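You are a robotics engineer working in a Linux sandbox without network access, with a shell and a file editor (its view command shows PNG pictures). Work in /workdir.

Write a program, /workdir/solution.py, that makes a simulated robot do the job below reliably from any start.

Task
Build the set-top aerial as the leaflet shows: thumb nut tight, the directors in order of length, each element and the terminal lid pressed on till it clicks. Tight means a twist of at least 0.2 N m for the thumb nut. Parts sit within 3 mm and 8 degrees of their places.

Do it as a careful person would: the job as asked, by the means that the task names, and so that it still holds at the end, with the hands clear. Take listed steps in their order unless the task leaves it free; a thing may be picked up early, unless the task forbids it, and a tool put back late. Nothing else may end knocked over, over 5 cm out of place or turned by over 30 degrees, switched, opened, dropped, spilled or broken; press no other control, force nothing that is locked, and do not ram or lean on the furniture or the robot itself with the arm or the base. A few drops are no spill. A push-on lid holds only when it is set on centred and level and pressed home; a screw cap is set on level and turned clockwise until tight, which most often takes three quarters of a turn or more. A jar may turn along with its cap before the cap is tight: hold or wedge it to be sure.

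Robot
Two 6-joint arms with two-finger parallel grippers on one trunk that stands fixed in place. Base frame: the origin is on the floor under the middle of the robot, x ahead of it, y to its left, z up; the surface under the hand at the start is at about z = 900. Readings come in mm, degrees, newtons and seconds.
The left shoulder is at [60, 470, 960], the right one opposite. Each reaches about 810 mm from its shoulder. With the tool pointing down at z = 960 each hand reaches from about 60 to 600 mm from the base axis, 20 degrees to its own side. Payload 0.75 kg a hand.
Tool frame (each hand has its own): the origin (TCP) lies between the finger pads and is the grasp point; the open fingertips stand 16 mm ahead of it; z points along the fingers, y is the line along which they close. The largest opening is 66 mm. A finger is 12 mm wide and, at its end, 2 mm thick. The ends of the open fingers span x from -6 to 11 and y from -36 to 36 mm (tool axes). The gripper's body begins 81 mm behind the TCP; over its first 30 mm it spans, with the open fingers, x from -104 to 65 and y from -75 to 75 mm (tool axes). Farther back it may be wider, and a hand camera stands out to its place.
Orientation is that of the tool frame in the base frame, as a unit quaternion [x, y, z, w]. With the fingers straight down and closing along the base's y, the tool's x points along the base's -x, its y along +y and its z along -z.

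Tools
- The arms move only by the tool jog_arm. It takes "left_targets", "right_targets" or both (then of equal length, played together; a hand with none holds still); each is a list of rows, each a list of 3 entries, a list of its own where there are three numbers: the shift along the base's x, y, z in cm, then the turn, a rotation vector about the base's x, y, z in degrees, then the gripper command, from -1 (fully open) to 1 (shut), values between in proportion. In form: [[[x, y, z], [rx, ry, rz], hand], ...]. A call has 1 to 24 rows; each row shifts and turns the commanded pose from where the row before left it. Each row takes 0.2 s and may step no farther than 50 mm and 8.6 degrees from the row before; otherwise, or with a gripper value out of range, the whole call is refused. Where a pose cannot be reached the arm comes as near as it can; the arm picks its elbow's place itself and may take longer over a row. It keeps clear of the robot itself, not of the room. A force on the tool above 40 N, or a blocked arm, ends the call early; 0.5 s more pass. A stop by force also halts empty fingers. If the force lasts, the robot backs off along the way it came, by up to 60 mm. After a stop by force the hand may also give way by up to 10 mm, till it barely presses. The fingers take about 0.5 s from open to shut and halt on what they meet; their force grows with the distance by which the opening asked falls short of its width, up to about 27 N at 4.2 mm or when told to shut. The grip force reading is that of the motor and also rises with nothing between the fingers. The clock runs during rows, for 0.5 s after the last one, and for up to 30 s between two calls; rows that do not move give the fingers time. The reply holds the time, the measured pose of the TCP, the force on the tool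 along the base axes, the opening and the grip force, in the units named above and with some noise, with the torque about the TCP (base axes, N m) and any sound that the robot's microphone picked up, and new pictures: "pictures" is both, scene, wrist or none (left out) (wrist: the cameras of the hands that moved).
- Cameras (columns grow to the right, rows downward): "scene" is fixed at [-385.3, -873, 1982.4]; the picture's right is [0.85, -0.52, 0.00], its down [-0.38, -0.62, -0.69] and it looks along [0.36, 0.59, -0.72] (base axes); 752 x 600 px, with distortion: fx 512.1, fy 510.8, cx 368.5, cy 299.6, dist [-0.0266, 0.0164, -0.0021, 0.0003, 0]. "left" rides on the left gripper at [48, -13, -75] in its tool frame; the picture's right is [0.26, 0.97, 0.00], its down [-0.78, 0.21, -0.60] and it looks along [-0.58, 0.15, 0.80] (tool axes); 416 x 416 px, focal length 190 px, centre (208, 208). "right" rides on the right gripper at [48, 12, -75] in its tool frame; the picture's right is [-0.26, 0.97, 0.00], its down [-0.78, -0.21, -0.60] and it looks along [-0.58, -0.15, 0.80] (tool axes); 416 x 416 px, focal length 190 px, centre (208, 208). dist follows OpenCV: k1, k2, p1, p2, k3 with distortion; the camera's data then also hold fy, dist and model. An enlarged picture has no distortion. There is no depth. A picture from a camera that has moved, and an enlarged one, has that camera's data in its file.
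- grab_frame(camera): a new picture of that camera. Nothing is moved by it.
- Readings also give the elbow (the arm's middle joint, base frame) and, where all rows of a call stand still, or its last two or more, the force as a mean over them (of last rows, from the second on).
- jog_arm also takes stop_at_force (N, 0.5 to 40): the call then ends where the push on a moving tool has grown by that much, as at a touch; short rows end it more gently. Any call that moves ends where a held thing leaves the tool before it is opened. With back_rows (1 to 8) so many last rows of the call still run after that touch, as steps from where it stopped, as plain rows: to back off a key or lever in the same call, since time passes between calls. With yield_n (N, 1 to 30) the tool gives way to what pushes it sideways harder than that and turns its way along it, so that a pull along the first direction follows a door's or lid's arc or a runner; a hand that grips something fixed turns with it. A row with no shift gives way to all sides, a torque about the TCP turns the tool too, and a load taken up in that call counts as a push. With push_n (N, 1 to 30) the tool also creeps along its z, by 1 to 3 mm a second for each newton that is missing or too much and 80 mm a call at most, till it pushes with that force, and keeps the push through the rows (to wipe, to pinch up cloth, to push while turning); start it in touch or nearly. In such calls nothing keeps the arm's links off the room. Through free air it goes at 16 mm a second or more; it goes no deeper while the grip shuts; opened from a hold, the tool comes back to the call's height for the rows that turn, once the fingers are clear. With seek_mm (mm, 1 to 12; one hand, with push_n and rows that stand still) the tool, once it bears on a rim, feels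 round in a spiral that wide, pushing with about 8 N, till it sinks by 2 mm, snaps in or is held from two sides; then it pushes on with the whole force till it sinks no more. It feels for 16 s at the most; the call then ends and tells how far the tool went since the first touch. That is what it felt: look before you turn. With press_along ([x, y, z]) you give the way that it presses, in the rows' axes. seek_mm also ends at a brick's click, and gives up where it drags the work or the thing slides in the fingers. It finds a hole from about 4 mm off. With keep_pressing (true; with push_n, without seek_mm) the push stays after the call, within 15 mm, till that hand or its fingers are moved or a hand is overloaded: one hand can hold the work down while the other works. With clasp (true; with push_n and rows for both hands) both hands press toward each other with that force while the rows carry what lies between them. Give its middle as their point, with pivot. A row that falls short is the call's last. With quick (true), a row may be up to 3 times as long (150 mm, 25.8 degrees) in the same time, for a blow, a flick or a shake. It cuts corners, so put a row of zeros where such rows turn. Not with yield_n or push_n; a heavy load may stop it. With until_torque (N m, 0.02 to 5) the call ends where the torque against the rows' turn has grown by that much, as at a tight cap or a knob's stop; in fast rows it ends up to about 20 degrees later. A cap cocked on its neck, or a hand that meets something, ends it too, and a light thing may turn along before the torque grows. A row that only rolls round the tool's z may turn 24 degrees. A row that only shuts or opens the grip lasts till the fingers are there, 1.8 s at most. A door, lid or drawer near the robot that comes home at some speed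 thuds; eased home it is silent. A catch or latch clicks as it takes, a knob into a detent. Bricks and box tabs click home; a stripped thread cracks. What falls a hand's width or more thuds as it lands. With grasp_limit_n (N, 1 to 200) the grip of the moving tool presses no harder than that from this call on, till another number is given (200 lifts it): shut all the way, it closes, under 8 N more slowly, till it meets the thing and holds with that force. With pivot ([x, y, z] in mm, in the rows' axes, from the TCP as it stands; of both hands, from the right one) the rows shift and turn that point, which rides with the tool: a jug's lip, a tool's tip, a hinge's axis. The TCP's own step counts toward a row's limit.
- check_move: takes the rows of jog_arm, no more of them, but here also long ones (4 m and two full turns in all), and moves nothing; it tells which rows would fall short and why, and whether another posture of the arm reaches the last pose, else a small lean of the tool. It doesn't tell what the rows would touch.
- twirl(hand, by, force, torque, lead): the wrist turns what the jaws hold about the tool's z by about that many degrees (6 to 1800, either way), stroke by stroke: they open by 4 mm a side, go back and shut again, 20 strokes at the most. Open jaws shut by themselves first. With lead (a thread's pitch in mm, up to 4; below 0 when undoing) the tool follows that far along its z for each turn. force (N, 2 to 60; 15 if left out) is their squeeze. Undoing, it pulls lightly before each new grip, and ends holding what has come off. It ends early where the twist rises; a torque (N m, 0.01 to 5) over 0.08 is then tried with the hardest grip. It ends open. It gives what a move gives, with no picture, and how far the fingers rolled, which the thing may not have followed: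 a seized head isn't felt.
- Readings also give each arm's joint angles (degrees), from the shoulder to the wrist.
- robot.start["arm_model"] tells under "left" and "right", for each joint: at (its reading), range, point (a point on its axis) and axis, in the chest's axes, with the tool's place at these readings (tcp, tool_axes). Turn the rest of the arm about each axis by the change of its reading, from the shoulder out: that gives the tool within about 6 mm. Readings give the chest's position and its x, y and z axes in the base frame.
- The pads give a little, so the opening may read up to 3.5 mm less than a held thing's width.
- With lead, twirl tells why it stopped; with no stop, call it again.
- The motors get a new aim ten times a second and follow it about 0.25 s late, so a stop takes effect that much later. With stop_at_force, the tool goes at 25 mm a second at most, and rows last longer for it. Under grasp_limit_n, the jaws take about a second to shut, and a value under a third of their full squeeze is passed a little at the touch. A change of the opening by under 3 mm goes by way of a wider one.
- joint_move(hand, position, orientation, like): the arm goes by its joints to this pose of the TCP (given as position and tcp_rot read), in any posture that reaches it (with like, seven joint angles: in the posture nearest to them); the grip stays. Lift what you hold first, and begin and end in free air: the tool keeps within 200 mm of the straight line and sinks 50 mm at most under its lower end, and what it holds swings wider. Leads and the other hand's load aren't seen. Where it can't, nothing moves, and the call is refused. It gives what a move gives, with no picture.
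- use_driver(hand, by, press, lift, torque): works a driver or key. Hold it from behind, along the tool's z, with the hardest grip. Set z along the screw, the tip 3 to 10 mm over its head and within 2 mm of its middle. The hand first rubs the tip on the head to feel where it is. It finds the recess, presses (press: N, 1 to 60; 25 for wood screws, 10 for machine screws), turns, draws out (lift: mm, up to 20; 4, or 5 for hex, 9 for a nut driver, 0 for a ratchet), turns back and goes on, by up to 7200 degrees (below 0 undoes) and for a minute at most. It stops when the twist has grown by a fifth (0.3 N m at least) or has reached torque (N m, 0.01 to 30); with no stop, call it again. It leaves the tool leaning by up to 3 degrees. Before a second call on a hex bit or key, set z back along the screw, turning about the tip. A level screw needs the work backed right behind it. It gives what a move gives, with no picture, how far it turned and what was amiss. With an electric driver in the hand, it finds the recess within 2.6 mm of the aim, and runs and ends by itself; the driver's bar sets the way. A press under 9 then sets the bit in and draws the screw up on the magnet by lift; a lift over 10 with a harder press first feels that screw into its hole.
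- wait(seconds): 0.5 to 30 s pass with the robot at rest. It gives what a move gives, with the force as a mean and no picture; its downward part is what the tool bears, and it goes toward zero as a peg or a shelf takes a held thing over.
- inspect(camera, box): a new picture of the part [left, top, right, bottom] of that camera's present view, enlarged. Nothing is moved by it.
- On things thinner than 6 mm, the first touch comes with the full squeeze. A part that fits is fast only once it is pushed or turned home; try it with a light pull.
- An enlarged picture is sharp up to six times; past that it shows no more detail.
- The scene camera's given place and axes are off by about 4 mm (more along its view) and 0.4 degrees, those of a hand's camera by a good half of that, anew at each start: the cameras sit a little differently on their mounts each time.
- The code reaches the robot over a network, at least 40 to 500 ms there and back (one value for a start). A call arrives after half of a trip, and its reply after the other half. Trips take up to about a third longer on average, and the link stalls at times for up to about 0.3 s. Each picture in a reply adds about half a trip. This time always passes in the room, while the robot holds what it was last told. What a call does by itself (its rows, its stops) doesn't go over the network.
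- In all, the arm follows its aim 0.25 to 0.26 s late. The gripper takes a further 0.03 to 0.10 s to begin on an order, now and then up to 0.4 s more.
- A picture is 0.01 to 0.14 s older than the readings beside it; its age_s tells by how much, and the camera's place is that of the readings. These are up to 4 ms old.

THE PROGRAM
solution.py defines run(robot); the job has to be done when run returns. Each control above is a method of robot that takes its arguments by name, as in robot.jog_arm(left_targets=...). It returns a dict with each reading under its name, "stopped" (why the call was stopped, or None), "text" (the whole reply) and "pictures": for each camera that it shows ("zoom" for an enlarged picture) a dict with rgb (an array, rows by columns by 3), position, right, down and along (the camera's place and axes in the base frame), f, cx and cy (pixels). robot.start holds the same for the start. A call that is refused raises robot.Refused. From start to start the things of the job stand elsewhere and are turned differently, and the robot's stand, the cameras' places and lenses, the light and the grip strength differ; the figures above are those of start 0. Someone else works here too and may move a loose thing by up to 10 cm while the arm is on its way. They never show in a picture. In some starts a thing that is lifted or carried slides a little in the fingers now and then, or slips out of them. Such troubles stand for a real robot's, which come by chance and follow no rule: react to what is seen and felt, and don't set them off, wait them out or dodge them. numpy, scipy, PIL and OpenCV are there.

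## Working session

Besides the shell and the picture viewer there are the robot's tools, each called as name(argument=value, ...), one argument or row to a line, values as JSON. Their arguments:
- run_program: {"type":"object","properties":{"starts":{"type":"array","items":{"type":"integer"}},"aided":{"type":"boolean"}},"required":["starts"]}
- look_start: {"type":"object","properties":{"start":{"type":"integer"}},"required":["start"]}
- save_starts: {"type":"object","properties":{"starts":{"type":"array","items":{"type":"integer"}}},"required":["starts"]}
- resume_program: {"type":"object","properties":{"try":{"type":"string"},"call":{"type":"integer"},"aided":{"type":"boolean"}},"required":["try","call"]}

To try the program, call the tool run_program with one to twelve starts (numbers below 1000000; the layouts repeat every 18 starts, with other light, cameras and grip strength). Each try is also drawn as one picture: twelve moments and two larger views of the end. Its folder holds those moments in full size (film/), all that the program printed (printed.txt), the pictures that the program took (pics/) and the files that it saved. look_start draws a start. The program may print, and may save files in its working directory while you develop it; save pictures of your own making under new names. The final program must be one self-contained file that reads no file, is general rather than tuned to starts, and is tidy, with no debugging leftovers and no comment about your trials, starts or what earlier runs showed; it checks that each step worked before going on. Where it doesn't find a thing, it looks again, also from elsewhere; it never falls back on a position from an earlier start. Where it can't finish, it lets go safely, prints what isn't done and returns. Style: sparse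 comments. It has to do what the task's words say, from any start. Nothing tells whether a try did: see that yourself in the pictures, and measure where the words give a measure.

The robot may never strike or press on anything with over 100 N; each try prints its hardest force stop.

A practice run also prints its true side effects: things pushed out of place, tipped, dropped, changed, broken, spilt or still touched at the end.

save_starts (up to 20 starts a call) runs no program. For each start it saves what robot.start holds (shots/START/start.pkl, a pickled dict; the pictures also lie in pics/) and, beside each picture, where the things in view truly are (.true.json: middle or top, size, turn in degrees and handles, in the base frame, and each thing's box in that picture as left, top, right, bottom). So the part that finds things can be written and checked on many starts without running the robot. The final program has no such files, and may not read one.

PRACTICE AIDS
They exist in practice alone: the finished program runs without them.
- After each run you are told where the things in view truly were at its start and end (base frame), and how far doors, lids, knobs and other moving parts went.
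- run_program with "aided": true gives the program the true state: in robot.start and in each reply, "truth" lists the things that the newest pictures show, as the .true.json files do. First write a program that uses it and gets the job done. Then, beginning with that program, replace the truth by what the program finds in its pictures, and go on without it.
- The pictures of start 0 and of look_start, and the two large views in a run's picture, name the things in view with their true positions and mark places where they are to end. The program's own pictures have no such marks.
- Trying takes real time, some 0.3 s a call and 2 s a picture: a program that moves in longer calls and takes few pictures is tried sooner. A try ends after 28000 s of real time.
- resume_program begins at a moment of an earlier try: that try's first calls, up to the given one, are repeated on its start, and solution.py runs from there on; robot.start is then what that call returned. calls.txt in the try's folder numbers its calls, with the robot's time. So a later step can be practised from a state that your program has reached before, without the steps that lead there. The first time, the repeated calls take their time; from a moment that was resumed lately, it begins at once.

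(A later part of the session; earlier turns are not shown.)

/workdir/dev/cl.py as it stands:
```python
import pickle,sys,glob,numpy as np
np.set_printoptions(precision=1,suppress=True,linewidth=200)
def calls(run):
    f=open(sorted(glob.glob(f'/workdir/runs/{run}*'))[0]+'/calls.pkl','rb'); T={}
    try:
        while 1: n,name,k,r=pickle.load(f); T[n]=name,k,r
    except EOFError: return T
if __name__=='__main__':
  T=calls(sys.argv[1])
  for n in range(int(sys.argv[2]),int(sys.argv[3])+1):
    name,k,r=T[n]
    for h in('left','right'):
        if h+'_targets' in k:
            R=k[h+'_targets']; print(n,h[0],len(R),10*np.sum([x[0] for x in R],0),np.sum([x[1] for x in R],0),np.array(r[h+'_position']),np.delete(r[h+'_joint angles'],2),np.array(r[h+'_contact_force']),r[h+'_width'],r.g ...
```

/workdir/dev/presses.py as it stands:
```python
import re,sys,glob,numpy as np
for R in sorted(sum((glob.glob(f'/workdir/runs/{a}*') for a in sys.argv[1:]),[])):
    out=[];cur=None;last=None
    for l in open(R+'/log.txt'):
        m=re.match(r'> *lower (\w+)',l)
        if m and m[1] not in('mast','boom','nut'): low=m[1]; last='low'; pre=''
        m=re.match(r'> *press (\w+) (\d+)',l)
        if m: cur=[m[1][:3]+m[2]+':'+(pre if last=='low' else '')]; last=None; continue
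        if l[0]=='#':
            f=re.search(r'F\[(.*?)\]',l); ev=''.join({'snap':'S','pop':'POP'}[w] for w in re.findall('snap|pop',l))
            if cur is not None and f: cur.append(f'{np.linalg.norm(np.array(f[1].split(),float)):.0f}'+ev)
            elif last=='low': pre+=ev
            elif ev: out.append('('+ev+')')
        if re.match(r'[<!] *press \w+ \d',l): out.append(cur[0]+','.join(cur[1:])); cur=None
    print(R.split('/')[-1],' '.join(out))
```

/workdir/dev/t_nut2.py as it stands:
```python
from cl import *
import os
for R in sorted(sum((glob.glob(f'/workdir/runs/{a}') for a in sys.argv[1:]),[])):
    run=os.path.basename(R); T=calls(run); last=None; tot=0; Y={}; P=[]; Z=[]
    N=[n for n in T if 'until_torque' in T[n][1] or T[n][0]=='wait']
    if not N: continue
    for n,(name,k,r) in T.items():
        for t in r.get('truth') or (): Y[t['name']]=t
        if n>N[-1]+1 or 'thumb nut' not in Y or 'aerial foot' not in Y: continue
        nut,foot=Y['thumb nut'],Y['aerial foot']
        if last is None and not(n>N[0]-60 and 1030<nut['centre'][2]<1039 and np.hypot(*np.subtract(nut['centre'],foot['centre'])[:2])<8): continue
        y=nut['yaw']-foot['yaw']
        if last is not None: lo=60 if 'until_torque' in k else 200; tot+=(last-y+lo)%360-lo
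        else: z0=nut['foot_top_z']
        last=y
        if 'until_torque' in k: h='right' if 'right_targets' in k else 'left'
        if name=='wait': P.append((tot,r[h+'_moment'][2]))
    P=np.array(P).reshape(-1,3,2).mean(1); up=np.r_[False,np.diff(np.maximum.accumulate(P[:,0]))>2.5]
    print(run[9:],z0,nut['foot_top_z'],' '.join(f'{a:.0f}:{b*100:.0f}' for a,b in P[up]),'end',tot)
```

run_program(
  starts=[147,4,131,150,152,156,157,158,159,160,144],
  aided=true,
)

```text
start 147: the program ran to its end; ended at 2293 s after 897 calls; force stops 0; side effects: none; picture: runs/031_start147/film.png
truly, at the start (base frame, mm): aerial foot middle [511.0, -100.0, 923.0], turned -93.0 degrees; mast middle [445.0, -434.0, 971.0], turned 30.0 degrees; boom middle [319.0, -75.0, 907.0], turned -90.0 degrees; thumb nut middle [417.0, -335.0, 907.0], turned -131.0 degrees; reflector middle [431.0, -555.0, 954.0], turned -90.0 degrees; dipole middle [431.0, -495.0, 930.0], turned -90.0 degrees; director middle [489.0, 241.0, 926.0], turned -85.0 degrees; director middle [326.0, 213.0, 911.0], turned 170.0 degrees; director middle [495.0, 169.0, 926.0], turned -85.0 degrees; director middle [485.0, 277.0, 926.0], turned -85.0 degrees; director middle [445.0, 418.0, 911.0], turned -77.0 degrees; director middle [482.0, 313.0, 926.0], turned -85.0 degrees; director middle [372.0, 5.0, 912.0], turned -25.0 degrees; terminal lid middle [521.0, -290.0, 908.0], turned 96.0 degrees; kettle lid middle [378.0, -855.0, 1037.0], turned 180.0 degrees; lid middle [490.0, -705.0, 1110.0], turned -90.0 degrees
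truly, at the end (base frame, mm): aerial foot middle [430.0, -141.0, 923.0], turned -109.0 degrees; mast middle [430.0, -141.0, 975.0], turned 72.0 degrees; boom middle [446.0, -94.0, 1015.0], turned 71.0 degrees; thumb nut middle [430.0, -141.0, 1030.0], turned -168.0 degrees; reflector middle [378.0, -293.0, 1054.0], turned -109.0 degrees; dipole middle [398.0, -234.0, 1030.0], turned 71.0 degrees; director middle [416.0, -181.0, 1026.0], turned 71.0 degrees; director middle [443.0, -102.0, 1026.0], turned 71.0 degrees; director middle [458.0, -60.0, 1026.0], turned -109.0 degrees; director middle [472.0, -18.0, 1025.0], turned 71.0 degrees; director middle [486.0, 23.0, 1025.0], turned -108.0 degrees; director middle [500.0, 65.0, 1025.0], turned -111.0 degrees; director middle [514.0, 106.0, 1025.0], turned -108.0 degrees; terminal lid middle [398.0, -234.0, 1047.0], turned -109.0 degrees; fittings board middle [430.0, -474.0, 915.0], turned -90.0 degrees; director board middle [487.0, 242.0, 912.0], turned -84.0 degrees
1 prints: The aerial is built.
calls 897 real 3048 cpu 263 mem 435

start 4: the program ran to its end; ended at 1549 s after 756 calls; force stops 0; side effects: none; picture: runs/031_start4/film.png
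truly, at the start (base frame, mm): aerial foot middle [455.0, -132.0, 923.0], turned 176.0 degrees; mast middle [461.0, -329.0, 963.0], turned -87.0 degrees; boom middle [274.0, -101.0, 907.0], turned -90.0 degrees; thumb nut middle [474.0, -271.0, 907.0], turned -20.0 degrees; reflector middle [405.0, -550.0, 954.0], turned -90.0 degrees; dipole middle [383.0, -466.0, 924.0], turned 89.0 degrees; director middle [420.0, 220.0, 926.0], turned -90.0 degrees; director middle [420.0, 328.0, 926.0], turned -90.0 degrees; director middle [420.0, 148.0, 926.0], turned -90.0 degrees; director middle [277.0, 206.0, 911.0], turned -14.0 degrees; director middle [458.0, 104.0, 919.0], turned -98.0 degrees; director middle [402.0, 424.0, 911.0], turned 66.0 degrees; director middle [307.0, 31.0, 911.0], turned -55.0 degrees; terminal lid middle [408.0, -399.0, 916.0], turned 180.0 degrees; director board middle [420.0, 220.0, 912.0], turned -90.0 degrees; flat screwdriver middle [677.0, 287.0, 912.0], turned 32.0 degrees
truly, at the end (base frame, mm): aerial foot middle [392.0, -118.0, 923.0], turned -106.0 degrees; mast middle [392.0, -118.0, 975.0], turned -106.0 degrees; boom middle [405.0, -70.0, 1015.0], turned 74.0 degrees; thumb nut middle [392.0, -118.0, 1030.0], turned 170.0 degrees; reflector middle [346.0, -271.0, 1054.0], turned 74.0 degrees; dipole middle [364.0, -212.0, 1030.0], turned -107.0 degrees; director middle [380.0, -158.0, 1026.0], turned 72.0 degrees; director middle [403.0, -78.0, 1026.0], turned -106.0 degrees; director middle [416.0, -35.0, 1025.0], turned -107.0 degrees; director middle [428.0, 7.0, 1025.0], turned 73.0 degrees; director middle [440.0, 49.0, 1025.0], turned -106.0 degrees; director middle [453.0, 91.0, 1025.0], turned -106.0 degrees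; director middle [465.0, 133.0, 1025.0], turned -107.0 degrees; terminal lid middle [364.0, -212.0, 1047.0], turned -107.0 degrees; fittings board middle [405.0, -470.0, 915.0], turned -90.0 degrees; director board middle [418.0, 222.0, 912.0], turned -90.0 degrees
1 prints: The aerial is built.
calls 756 real 2315 cpu 213 mem 420

start 131: the program ran to its end; ended at 1680 s after 838 calls; force stops 0; side effects: none; picture: runs/031_start131/film.png
truly, at the start (base frame, mm): aerial foot middle [583.0, -43.0, 923.0], turned -114.0 degrees; mast middle [451.0, -293.0, 971.0], turned -1.0 degrees; boom middle [361.0, 115.0, 907.0], turned -87.0 degrees; thumb nut middle [386.0, -303.0, 911.0], turned 143.0 degrees; reflector middle [529.0, -434.0, 954.0], turned -92.0 degrees; dipole middle [531.0, -374.0, 930.0], turned -92.0 degrees; director middle [530.0, 346.0, 926.0], turned -89.0 degrees; director middle [543.0, 152.0, 912.0], turned 108.0 degrees; director middle [504.0, 296.0, 919.0], turned -86.0 degrees; director middle [529.0, 382.0, 926.0], turned -89.0 degrees; director middle [533.0, 238.0, 926.0], turned -89.0 degrees; director middle [494.0, 503.0, 913.0], turned 40.0 degrees; director middle [338.0, 118.0, 909.0], turned -168.0 degrees; terminal lid middle [515.0, -285.0, 916.0], turned 47.0 degrees; director board middle [530.0, 346.0, 912.0], turned -89.0 degrees; fittings board middle [532.0, -354.0, 915.0], turned -92.0 degrees
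truly, at the end (base frame, mm): aerial foot middle [392.0, -90.0, 923.0], turned -89.0 degrees; mast middle [392.0, -90.0, 975.0], turned 91.0 degrees; boom middle [392.0, -40.0, 1015.0], turned 90.0 degrees; thumb nut middle [392.0, -90.0, 1030.0], turned 32.0 degrees; reflector middle [391.0, -250.0, 1054.0], turned -91.0 degrees; dipole middle [391.0, -188.0, 1030.0], turned 89.0 degrees; director middle [391.0, -132.0, 1026.0], turned 90.0 degrees; director middle [392.0, -48.0, 1025.0], turned 90.0 degrees; director middle [392.0, -4.0, 1025.0], turned -90.0 degrees; director middle [392.0, 40.0, 1025.0], turned -90.0 degrees; director middle [392.0, 84.0, 1025.0], turned -90.0 degrees; director middle [393.0, 128.0, 1025.0], turned -89.0 degrees; director middle [393.0, 171.0, 1025.0], turned -89.0 degrees; terminal lid middle [391.0, -188.0, 1047.0], turned -91.0 degrees; lid middle [540.0, -605.0, 1110.0], turned -90.0 degrees; director board middle [529.0, 346.0, 912.0], turned -89.0 degrees
2 prints: the white is not where it was. | The aerial is built.
calls 838 real 2469 cpu 215 mem 436

start 150: the program ran to its end; ended at 1980 s after 897 calls; force stops 0; side effects: none; picture: runs/031_start150/film.png
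truly, at the start (base frame, mm): aerial foot middle [489.0, 177.0, 923.0], turned -84.0 degrees; mast middle [398.0, -209.0, 971.0], turned -24.0 degrees; boom middle [275.0, 145.0, 907.0], turned -90.0 degrees; thumb nut middle [487.0, -364.0, 907.0], turned -13.0 degrees; reflector middle [405.0, -300.0, 954.0], turned -90.0 degrees; dipole middle [307.0, -65.0, 916.0], turned -30.0 degrees; director middle [427.0, 477.0, 926.0], turned -86.0 degrees; director middle [375.0, 617.0, 911.0], turned -67.0 degrees; director middle [255.0, 283.0, 911.0], turned -3.0 degrees; director middle [425.0, 513.0, 926.0], turned -86.0 degrees; director middle [339.0, 292.0, 911.0], turned -162.0 degrees; director middle [422.0, 549.0, 926.0], turned -86.0 degrees; director middle [338.0, 412.0, 919.0], turned -81.0 degrees; terminal lid middle [475.0, -47.0, 908.0], turned 63.0 degrees; lid middle [440.0, -455.0, 1110.0], turned -90.0 degrees; kettle lid middle [328.0, -605.0, 1037.0], turned 180.0 degrees
truly, at the end (base frame, mm): aerial foot middle [386.0, 94.0, 923.0], turned -102.0 degrees; mast middle [386.0, 94.0, 975.0], turned 78.0 degrees; boom middle [397.0, 143.0, 1015.0], turned 77.0 degrees; thumb nut middle [386.0, 94.0, 1030.0], turned -78.0 degrees; reflector middle [350.0, -62.0, 1054.0], turned -102.0 degrees; dipole middle [364.0, -2.0, 1030.0], turned 77.0 degrees; director middle [376.0, 53.0, 1026.0], turned 77.0 degrees; director middle [395.0, 135.0, 1026.0], turned -103.0 degrees; director middle [405.0, 178.0, 1025.0], turned 77.0 degrees; director middle [414.0, 221.0, 1025.0], turned -103.0 degrees; director middle [424.0, 263.0, 1025.0], turned 77.0 degrees; director middle [434.0, 306.0, 1025.0], turned -103.0 degrees; director middle [443.0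, 348.0, 1025.0], turned -102.0 degrees; terminal lid middle [364.0, -2.0, 1047.0], turned 76.0 degrees; lid middle [440.0, -455.0, 1110.0], turned -90.0 degrees; water bottle middle [440.0, -455.0, 1006.0], turned -90.0 degrees
1 prints: The aerial is built.
calls 897 real 2820 cpu 260 mem 420

start 152: the program ran to its end; ended at 1879 s after 877 calls; force stops 0; side effects: none; picture: runs/031_start152/film.png
truly, at the start (base frame, mm): aerial foot middle [561.0, -184.0, 923.0], turned 95.0 degrees; mast middle [375.0, -510.0, 971.0], turned 114.0 degrees; boom middle [366.0, -134.0, 907.0], turned -91.0 degrees; thumb nut middle [592.0, -361.0, 907.0], turned -84.0 degrees; reflector middle [497.0, -589.0, 954.0], turned -88.0 degrees; dipole middle [405.0, -242.0, 915.0], turned -160.0 degrees; director middle [520.0, 170.0, 926.0], turned -90.0 degrees; director middle [520.0, 278.0, 926.0], turned -90.0 degrees; director middle [520.0, 98.0, 926.0], turned -90.0 degrees; director middle [471.0, 355.0, 911.0], turned 110.0 degrees; director middle [440.0, 52.0, 919.0], turned -98.0 degrees; director middle [520.0, 242.0, 926.0], turned -90.0 degrees; director middle [520.0, 134.0, 926.0], turned -90.0 degrees; terminal lid middle [458.0, -511.0, 916.0], turned -118.0 degrees; director board middle [520.0, 170.0, 912.0], turned -90.0 degrees
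truly, at the end (base frame, mm): aerial foot middle [460.0, -187.0, 923.0], turned 99.0 degrees; mast middle [460.0, -188.0, 975.0], turned -81.0 degrees; boom middle [451.0, -138.0, 1015.0], turned 100.0 degrees; reflector middle [487.0, -345.0, 1054.0], turned -79.0 degrees; dipole middle [476.0, -284.0, 1030.0], turned 100.0 degrees; director middle [467.0, -229.0, 1026.0], turned -80.0 degrees; director middle [452.0, -146.0, 1026.0], turned 100.0 degrees; director middle [445.0, -103.0, 1025.0], turned 98.0 degrees; director middle [438.0, -59.0, 1025.0], turned -81.0 degrees; director middle [430.0, -16.0, 1025.0], turned 97.0 degrees; director middle [423.0, 28.0, 1025.0], turned -79.0 degrees; director middle [416.0, 70.0, 1025.0], turned -80.0 degrees; terminal lid middle [476.0, -284.0, 1047.0], turned -80.0 degrees; fittings board middle [492.0, -509.0, 915.0], turned -88.0 degrees; director board middle [522.0, 167.0, 912.0], turned -90.0 degrees
2 prints: no free way for the left arm. | The aerial is built.
calls 877 real 2890 cpu 231 mem 429

start 156: the program ran to its end; ended at 1704 s after 823 calls; force stops 0; side effects: none; picture: runs/031_start156/film.png
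truly, at the start (base frame, mm): aerial foot middle [518.0, -104.0, 923.0], turned 118.0 degrees; mast middle [497.0, -310.0, 971.0], turned -93.0 degrees; boom middle [328.0, 32.0, 907.0], turned -92.0 degrees; thumb nut middle [450.0, -310.0, 915.0], turned -90.0 degrees; reflector middle [455.0, -450.0, 954.0], turned -90.0 degrees; dipole middle [455.0, -390.0, 930.0], turned -90.0 degrees; director middle [477.0, 332.0, 926.0], turned -93.0 degrees; director middle [416.0, 486.0, 911.0], turned -109.0 degrees; director middle [473.0, 260.0, 926.0], turned -93.0 degrees; director middle [405.0, 162.0, 912.0], turned -155.0 degrees; director middle [281.0, 179.0, 911.0], turned -170.0 degrees; director middle [481.0, 404.0, 926.0], turned -93.0 degrees; director middle [533.0, 158.0, 911.0], turned 90.0 degrees; terminal lid middle [357.0, -283.0, 916.0], turned 152.0 degrees; director board middle [477.0, 332.0, 912.0], turned -93.0 degrees; fittings board middle [455.0, -370.0, 915.0], turned -90.0 degrees
truly, at the end (base frame, mm): aerial foot middle [398.0, -127.0, 923.0], turned 90.0 degrees; mast middle [398.0, -127.0, 975.0], turned -90.0 degrees; boom middle [398.0, -78.0, 1015.0], turned 89.0 degrees; thumb nut middle [398.0, -127.0, 1030.0], turned -128.0 degrees; reflector middle [397.0, -288.0, 1054.0], turned -90.0 degrees; dipole middle [397.0, -226.0, 1030.0], turned 89.0 degrees; director middle [398.0, -170.0, 1026.0], turned 89.0 degrees; director middle [398.0, -86.0, 1026.0], turned 89.0 degrees; director middle [399.0, -42.0, 1025.0], turned -92.0 degrees; director middle [399.0, 2.0, 1025.0], turned 90.0 degrees; director middle [400.0, 46.0, 1025.0], turned 91.0 degrees; director middle [400.0, 90.0, 1025.0], turned 90.0 degrees; director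 middle [400.0, 133.0, 1025.0], turned 90.0 degrees; terminal lid middle [397.0, -226.0, 1047.0], turned 89.0 degrees; lid middle [490.0, -605.0, 1110.0], turned -90.0 degrees; fittings board middle [455.0, -370.0, 915.0], turned -90.0 degrees
5 prints: no free spot for the boom. | The aerial is built.
calls 823 real 2484 cpu 256 mem 430

start 157: the program ran to its end; ended at 1679 s after 805 calls; force stops 0; side effects: none; picture: runs/031_start157/film.png
truly, at the start (base frame, mm): aerial foot middle [468.0, -69.0, 923.0], turned 84.0 degrees; mast middle [362.0, -271.0, 971.0], turned 68.0 degrees; boom middle [242.0, 54.0, 907.0], turned -92.0 degrees; thumb nut middle [263.0, -291.0, 915.0], turned -126.0 degrees; reflector middle [412.0, -422.0, 954.0], turned -82.0 degrees; dipole middle [403.0, -362.0, 930.0], turned -82.0 degrees; director middle [389.0, 520.0, 912.0], turned -173.0 degrees; director middle [315.0, 458.0, 916.0], turned -1.0 degrees; director middle [266.0, 258.0, 912.0], turned -2.0 degrees; director middle [421.0, 130.0, 911.0], turned 66.0 degrees; director middle [299.0, 42.0, 911.0], turned 17.0 degrees; director middle [408.0, 393.0, 926.0], turned -92.0 degrees; director middle [404.0, 285.0, 926.0], turned -92.0 degrees; terminal lid middle [309.0, -162.0, 908.0], turned -162.0 degrees; director board middle [405.0, 321.0, 912.0], turned -92.0 degrees; fittings board middle [401.0, -342.0, 915.0], turned -82.0 degrees
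truly, at the end (base frame, mm): aerial foot middle [337.0, -77.0, 923.0], turned 98.0 degrees; mast middle [336.0, -77.0, 975.0], turned 98.0 degrees; boom middle [329.0, -28.0, 1015.0], turned 98.0 degrees; thumb nut middle [336.0, -77.0, 1030.0], turned 143.0 degrees; reflector middle [359.0, -235.0, 1054.0], turned -82.0 degrees; dipole middle [350.0, -174.0, 1030.0], turned 98.0 degrees; director middle [342.0, -119.0, 1026.0], turned -82.0 degrees; director middle [330.0, -36.0, 1025.0], turned -82.0 degrees; director middle [324.0, 8.0, 1025.0], turned -82.0 degrees; director middle [317.0, 51.0, 1025.0], turned -81.0 degrees; director middle [311.0, 95.0, 1025.0], turned 99.0 degrees; director middle [305.0, 139.0, 1025.0], turned 99.0 degrees; director middle [298.0, 181.0, 1025.0], turned 98.0 degrees; terminal lid middle [350.0, -174.0, 1047.0], turned -82.0 degrees; lid middle [440.0, -605.0, 1110.0], turned -90.0 degrees; director board middle [405.0, 321.0, 912.0], turned -92.0 degrees
1 prints: The aerial is built.
calls 805 real 2447 cpu 213 mem 397

start 158: the program ran to its end; ended at 1935 s after 860 calls; force stops 0; side effects: none; picture: runs/031_start158/film.png
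truly, at the start (base frame, mm): aerial foot middle [496.0, -175.0, 923.0], turned -17.0 degrees; mast middle [387.0, -321.0, 963.0], turned -17.0 degrees; boom middle [328.0, -99.0, 907.0], turned -90.0 degrees; thumb nut middle [484.0, -304.0, 907.0], turned -93.0 degrees; reflector middle [455.0, -550.0, 954.0], turned -90.0 degrees; dipole middle [428.0, -506.0, 924.0], turned 89.0 degrees; director middle [310.0, 178.0, 912.0], turned -173.0 degrees; director middle [464.0, 325.0, 926.0], turned -89.0 degrees; director middle [496.0, 204.0, 919.0], turned 89.0 degrees; director middle [465.0, 253.0, 926.0], turned -89.0 degrees; director middle [504.0, 35.0, 911.0], turned 166.0 degrees; director middle [416.0, 385.0, 911.0], turned -92.0 degrees; director middle [439.0, 8.0, 911.0], turned -8.0 degrees; terminal lid middle [452.0, -617.0, 908.0], turned 8.0 degrees; director board middle [465.0, 217.0, 912.0], turned -89.0 degrees; fittings board middle [455.0, -470.0, 915.0], turned -90.0 degrees
truly, at the end (base frame, mm): aerial foot middle [435.0, -141.0, 923.0], turned -91.0 degrees; mast middle [435.0, -141.0, 975.0], turned 89.0 degrees; boom middle [436.0, -92.0, 1015.0], turned 89.0 degrees; thumb nut middle [435.0, -141.0, 1030.0], turned -127.0 degrees; reflector middle [431.0, -302.0, 1054.0], turned -91.0 degrees; dipole middle [433.0, -240.0, 1030.0], turned -91.0 degrees; director middle [434.0, -184.0, 1026.0], turned 89.0 degrees; director middle [436.0, -100.0, 1025.0], turned 88.0 degrees; director middle [436.0, -56.0, 1025.0], turned -91.0 degrees; director middle [437.0, -12.0, 1025.0], turned -90.0 degrees; director middle [438.0, 32.0, 1025.0], turned -91.0 degrees; director middle [439.0, 76.0, 1025.0], turned 90.0 degrees; director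 middle [440.0, 119.0, 1025.0], turned 89.0 degrees; terminal lid middle [433.0, -240.0, 1047.0], turned 89.0 degrees; fittings board middle [454.0, -470.0, 915.0], turned -90.0 degrees; director board middle [464.0, 218.0, 912.0], turned -89.0 degrees
1 prints: The aerial is built.
calls 860 real 2639 cpu 219 mem 392

start 159: the program ran to its end; ended at 1815 s after 780 calls; force stops 0; side effects: none; picture: runs/031_start159/film.png
truly, at the start (base frame, mm): aerial foot middle [445.0, 15.0, 923.0], turned -118.0 degrees; mast middle [252.0, -366.0, 963.0], turned 22.0 degrees; boom middle [275.0, -5.0, 907.0], turned -90.0 degrees; thumb nut middle [232.0, -178.0, 907.0], turned -179.0 degrees; reflector middle [405.0, -450.0, 954.0], turned -90.0 degrees; dipole middle [456.0, -217.0, 915.0], turned -75.0 degrees; director middle [420.0, 320.0, 926.0], turned -90.0 degrees; director middle [420.0, 428.0, 926.0], turned -90.0 degrees; director middle [420.0, 248.0, 926.0], turned -90.0 degrees; director middle [420.0, 356.0, 926.0], turned -90.0 degrees; director middle [257.0, 175.0, 912.0], turned -1.0 degrees; director middle [420.0, 392.0, 926.0], turned -90.0 degrees; director middle [420.0, 284.0, 926.0], turned -90.0 degrees; terminal lid middle [464.0, -373.0, 916.0], turned 25.0 degrees; lid middle [440.0, -605.0, 1110.0], turned -90.0 degrees; director board middle [420.0, 320.0, 912.0], turned -90.0 degrees
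truly, at the end (base frame, mm): aerial foot middle [363.0, -88.0, 923.0], turned -92.0 degrees; mast middle [363.0, -88.0, 975.0], turned 88.0 degrees; boom middle [365.0, -38.0, 1015.0], turned 88.0 degrees; thumb nut middle [363.0, -88.0, 1030.0], turned -154.0 degrees; reflector middle [356.0, -248.0, 1054.0], turned -91.0 degrees; dipole middle [359.0, -186.0, 1030.0], turned -93.0 degrees; director middle [361.0, -130.0, 1026.0], turned 88.0 degrees; director middle [365.0, -46.0, 1026.0], turned 87.0 degrees; director middle [367.0, -2.0, 1025.0], turned 89.0 degrees; director middle [368.0, 42.0, 1025.0], turned -92.0 degrees; director middle [370.0, 86.0, 1025.0], turned 89.0 degrees; director middle [372.0, 130.0, 1025.0], turned -92.0 degrees; director middle [374.0, 172.0, 1025.0], turned 89.0 degrees; terminal lid middle [359.0, -186.0, 1047.0], turned 88.0 degrees; lid middle [440.0, -605.0, 1110.0], turned -90.0 degrees; fittings board middle [405.0, -370.0, 915.0], turned -90.0 degrees
2 prints: the blue is not where it was. | The aerial is built.
calls 780 real 2748 cpu 231 mem 449

start 160: the program ran to its end; ended at 1573 s after 728 calls; force stops 0; side effects: none; picture: runs/031_start160/film.png
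truly, at the start (base frame, mm): aerial foot middle [483.0, -37.0, 923.0], turned -70.0 degrees; mast middle [426.0, -573.0, 963.0], turned 41.0 degrees; boom middle [272.0, -50.0, 907.0], turned -91.0 degrees; thumb nut middle [354.0, -536.0, 907.0], turned 6.0 degrees; reflector middle [405.0, -500.0, 954.0], turned -90.0 degrees; dipole middle [303.0, -175.0, 916.0], turned 1.0 degrees; director middle [420.0, 270.0, 926.0], turned -90.0 degrees; director middle [420.0, 378.0, 926.0], turned -90.0 degrees; director middle [307.0, 83.0, 911.0], turned 2.0 degrees; director middle [378.0, 460.0, 911.0], turned 94.0 degrees; director middle [420.0, 162.0, 926.0], turned -90.0 degrees; director middle [420.0, 342.0, 926.0], turned -90.0 degrees; director middle [420.0, 234.0, 926.0], turned -90.0 degrees; terminal lid middle [386.0, -232.0, 908.0], turned -172.0 degrees; director board middle [420.0, 270.0, 912.0], turned -90.0 degrees; flat screwdriver middle [677.0, 337.0, 912.0], turned 32.0 degrees
truly, at the end (base frame, mm): aerial foot middle [404.0, -164.0, 923.0], turned -99.0 degrees; mast middle [404.0, -164.0, 975.0], turned -99.0 degrees; boom middle [412.0, -115.0, 1015.0], turned 81.0 degrees; thumb nut middle [404.0, -164.0, 1030.0], turned -178.0 degrees; reflector middle [377.0, -322.0, 1054.0], turned -100.0 degrees; dipole middle [388.0, -261.0, 1030.0], turned 80.0 degrees; director middle [397.0, -206.0, 1026.0], turned 80.0 degrees; director middle [410.0, -123.0, 1026.0], turned 80.0 degrees; director middle [418.0, -80.0, 1025.0], turned -101.0 degrees; director middle [425.0, -36.0, 1025.0], turned -101.0 degrees; director middle [432.0, 7.0, 1025.0], turned -98.0 degrees; director middle [439.0, 51.0, 1025.0], turned -98.0 degrees; director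 middle [446.0, 93.0, 1025.0], turned -100.0 degrees; terminal lid middle [388.0, -261.0, 1047.0], turned -100.0 degrees; fittings board middle [404.0, -420.0, 915.0], turned -90.0 degrees; director board middle [419.0, 274.0, 912.0], turned -90.0 degrees
1 prints: The aerial is built.
calls 728 real 2310 cpu 197 mem 420

start 144: the program ran to its end; ended at 1613 s after 771 calls; force stops 0; side effects: none; picture: runs/031_start144/film.png
truly, at the start (base frame, mm): aerial foot middle [491.0, -126.0, 923.0], turned -93.0 degrees; mast middle [380.0, -294.0, 963.0], turned 172.0 degrees; boom middle [275.0, -155.0, 907.0], turned -90.0 degrees; thumb nut middle [404.0, -381.0, 907.0], turned 74.0 degrees; reflector middle [405.0, -600.0, 954.0], turned -90.0 degrees; dipole middle [482.0, -547.0, 923.0], turned -95.0 degrees; director middle [425.0, 161.0, 926.0], turned -86.0 degrees; director middle [417.0, 269.0, 926.0], turned -86.0 degrees; director middle [484.0, 90.0, 919.0], turned -85.0 degrees; director middle [422.0, 197.0, 926.0], turned -86.0 degrees; director middle [281.0, 69.0, 926.0], turned 3.0 degrees; director middle [420.0, 233.0, 926.0], turned -86.0 degrees; director middle [243.0, 50.0, 911.0], turned -177.0 degrees; terminal lid middle [397.0, -667.0, 908.0], turned 173.0 degrees; lid middle [440.0, -755.0, 1110.0], turned -90.0 degrees; enamel mug middle [320.0, -755.0, 940.0], turned 180.0 degrees
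truly, at the end (base frame, mm): aerial foot middle [404.0, -100.0, 923.0], turned -119.0 degrees; mast middle [404.0, -100.0, 975.0], turned -118.0 degrees; boom middle [428.0, -56.0, 1015.0], turned 61.0 degrees; thumb nut middle [404.0, -100.0, 1030.0], turned -6.0 degrees; reflector middle [326.0, -240.0, 1054.0], turned 62.0 degrees; dipole middle [356.0, -186.0, 1030.0], turned 61.0 degrees; director middle [383.0, -137.0, 1026.0], turned 61.0 degrees; director middle [424.0, -63.0, 1026.0], turned 61.0 degrees; director middle [445.0, -25.0, 1026.0], turned -121.0 degrees; director middle [467.0, 14.0, 1025.0], turned 61.0 degrees; director middle [488.0, 52.0, 1025.0], turned 61.0 degrees; director middle [509.0, 91.0, 1025.0], turned -119.0 degrees; director middle [530.0, 128.0, 1025.0], turned -119.0 degrees; terminal lid middle [356.0, -186.0, 1047.0], turned -118.0 degrees; fittings board middle [404.0, -520.0, 915.0], turned -90.0 degrees; director board middle [424.0, 162.0, 912.0], turned -86.0 degrees
1 prints: The aerial is built.
calls 771 real 2409 cpu 215 mem 411
```

```bash
cd /workdir/dev; python t_nut2.py '031*' | tail -60; python presses.py 031 | tail -30
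```

```text
131 [1030.0, 1046.0] [1023.0, 1038.0] 2177:18 2182:22 2187:31 2190:35 end 2189.0
144 [1029.0, 1045.0] [1023.0, 1038.0] 2179:21 2186:29 2189:31 end 2190.0
147 [1031.0, 1046.0] [1023.0, 1038.0] 2176:15 2182:23 2186:26 2193:35 end 2193.0
150 [1029.0, 1044.0] [1023.0, 1038.0] 2180:20 2186:26 2191:36 end 2191.0
152 [1029.0, 1044.0] [1023.0, 1038.0] 2181:21 2187:31 2194:39 end 2194.0
156 [1030.0, 1046.0] [1023.0, 1038.0] 2175:14 2181:23 2185:29 2188:31 end 2192.0
157 [1029.0, 1044.0] [1023.0, 1038.0] 2174:16 2180:22 2186:30 2189:34 2199:46 end 2198.0
158 [1029.0, 1045.0] [1023.0, 1038.0] 2177:18 2180:20 2186:28 2189:30 2192:38 end 2192.0
159 [1030.0, 1046.0] [1023.0, 1038.0] 2173:16 2178:21 2184:28 2192:36 end 2192.0
160 [1029.0, 1044.0] [1023.0, 1038.0] 2174:15 2180:20 2186:26 2191:39 end 2190.0
4 [1030.0, 1046.0] [1023.0, 1038.0] 2177:22 2184:28 end 2191.0
031_start131 ref5:5,2,2,8 ref10:9S dip10:S lid10:8,13S red10:8S ora5:7S yel10:S gre5:13,13S blu10:11S pur10:9,11S whi10:10,9S
031_start144 ref10:3,4,11S dip10:4S lid10:13,14S red10:S ora10:10S (POP) ora15:6S yel5:2,7,2,2 yel15:8S gre10:4,9S blu10:6,13S pur10:5,12S whi10:5,8S
031_start147 ref10:8S dip10:10S lid10:8,12,13S red10:13S ora10:8,10S yel10:8S gre10:9,11,15,16,21,19,7,9 gre15:6S blu10:5,12,14S (POP) blu15:10,11S pur5:13,12,4,5 pur15:9,13,14S (POP) pur15:10S whi10:4,11S
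031_start150 ref10:10S dip10:S lid10:8,14S red10:7S ora10:3S yel10:12S gre10:4,4,9S blu10:2,5,13S pur10:4,6,10S whi10:4,4,5,10S
031_start152 ref10:3,5,13S dip10:3S lid10:11S red10:8S ora10:4S yel5:10,12S gre10:5S blu10:9,7,10,13,17,21,6,9 blu15:4,6S pur10:14,13,16,17,20,23,8S,3 whi10:10,12S
031_start156 ref10:8,11S dip10:11S lid10:10,12,14S red10:3,13S ora10:S yel5:10S gre10:5S blu10:12,12S pur10:3,11S whi10:7,9S
031_start157 ref10:4,6S dip10:5S lid10:11,14S red10:11S ora5:9S yel10:5,8,10,12,15,14,4,4 yel15:5S gre10:8S blu10:9S pur10:6,13S whi10:6,7S
031_start158 ref10:7,10S dip10:6S lid10:10,15S red10:6,9,17S (POP) red15:6S ora10:6S yel10:6S gre10:12S blu10:12S pur10:7,11S whi10:3,8S
031_start159 ref10:4,10,10S dip10:S lid10:8,13,14S red10:S (POP) (S) red15: ora10:S yel10:6,12,13,15,17,17,14,10 (S) yel15: gre10:4,12S blu10:10,12,13S pur10:6,10S whi10:4,7,7S
031_start160 ref10:4,5,10S dip10:S lid10:8,15S red10:10S ora10:5S yel10:5,10S gre5:11,11S blu10:11S pur10:11,11S whi10:3,10S
031_start4 ref10:5,11,11S dip10:9S lid10:7,13S red10:6S ora10:13,14S yel10:S gre10:5,12,14,15,17,17,3,3 gre15:8S blu10:9S pur10:6,11S whi10:3,10S
```

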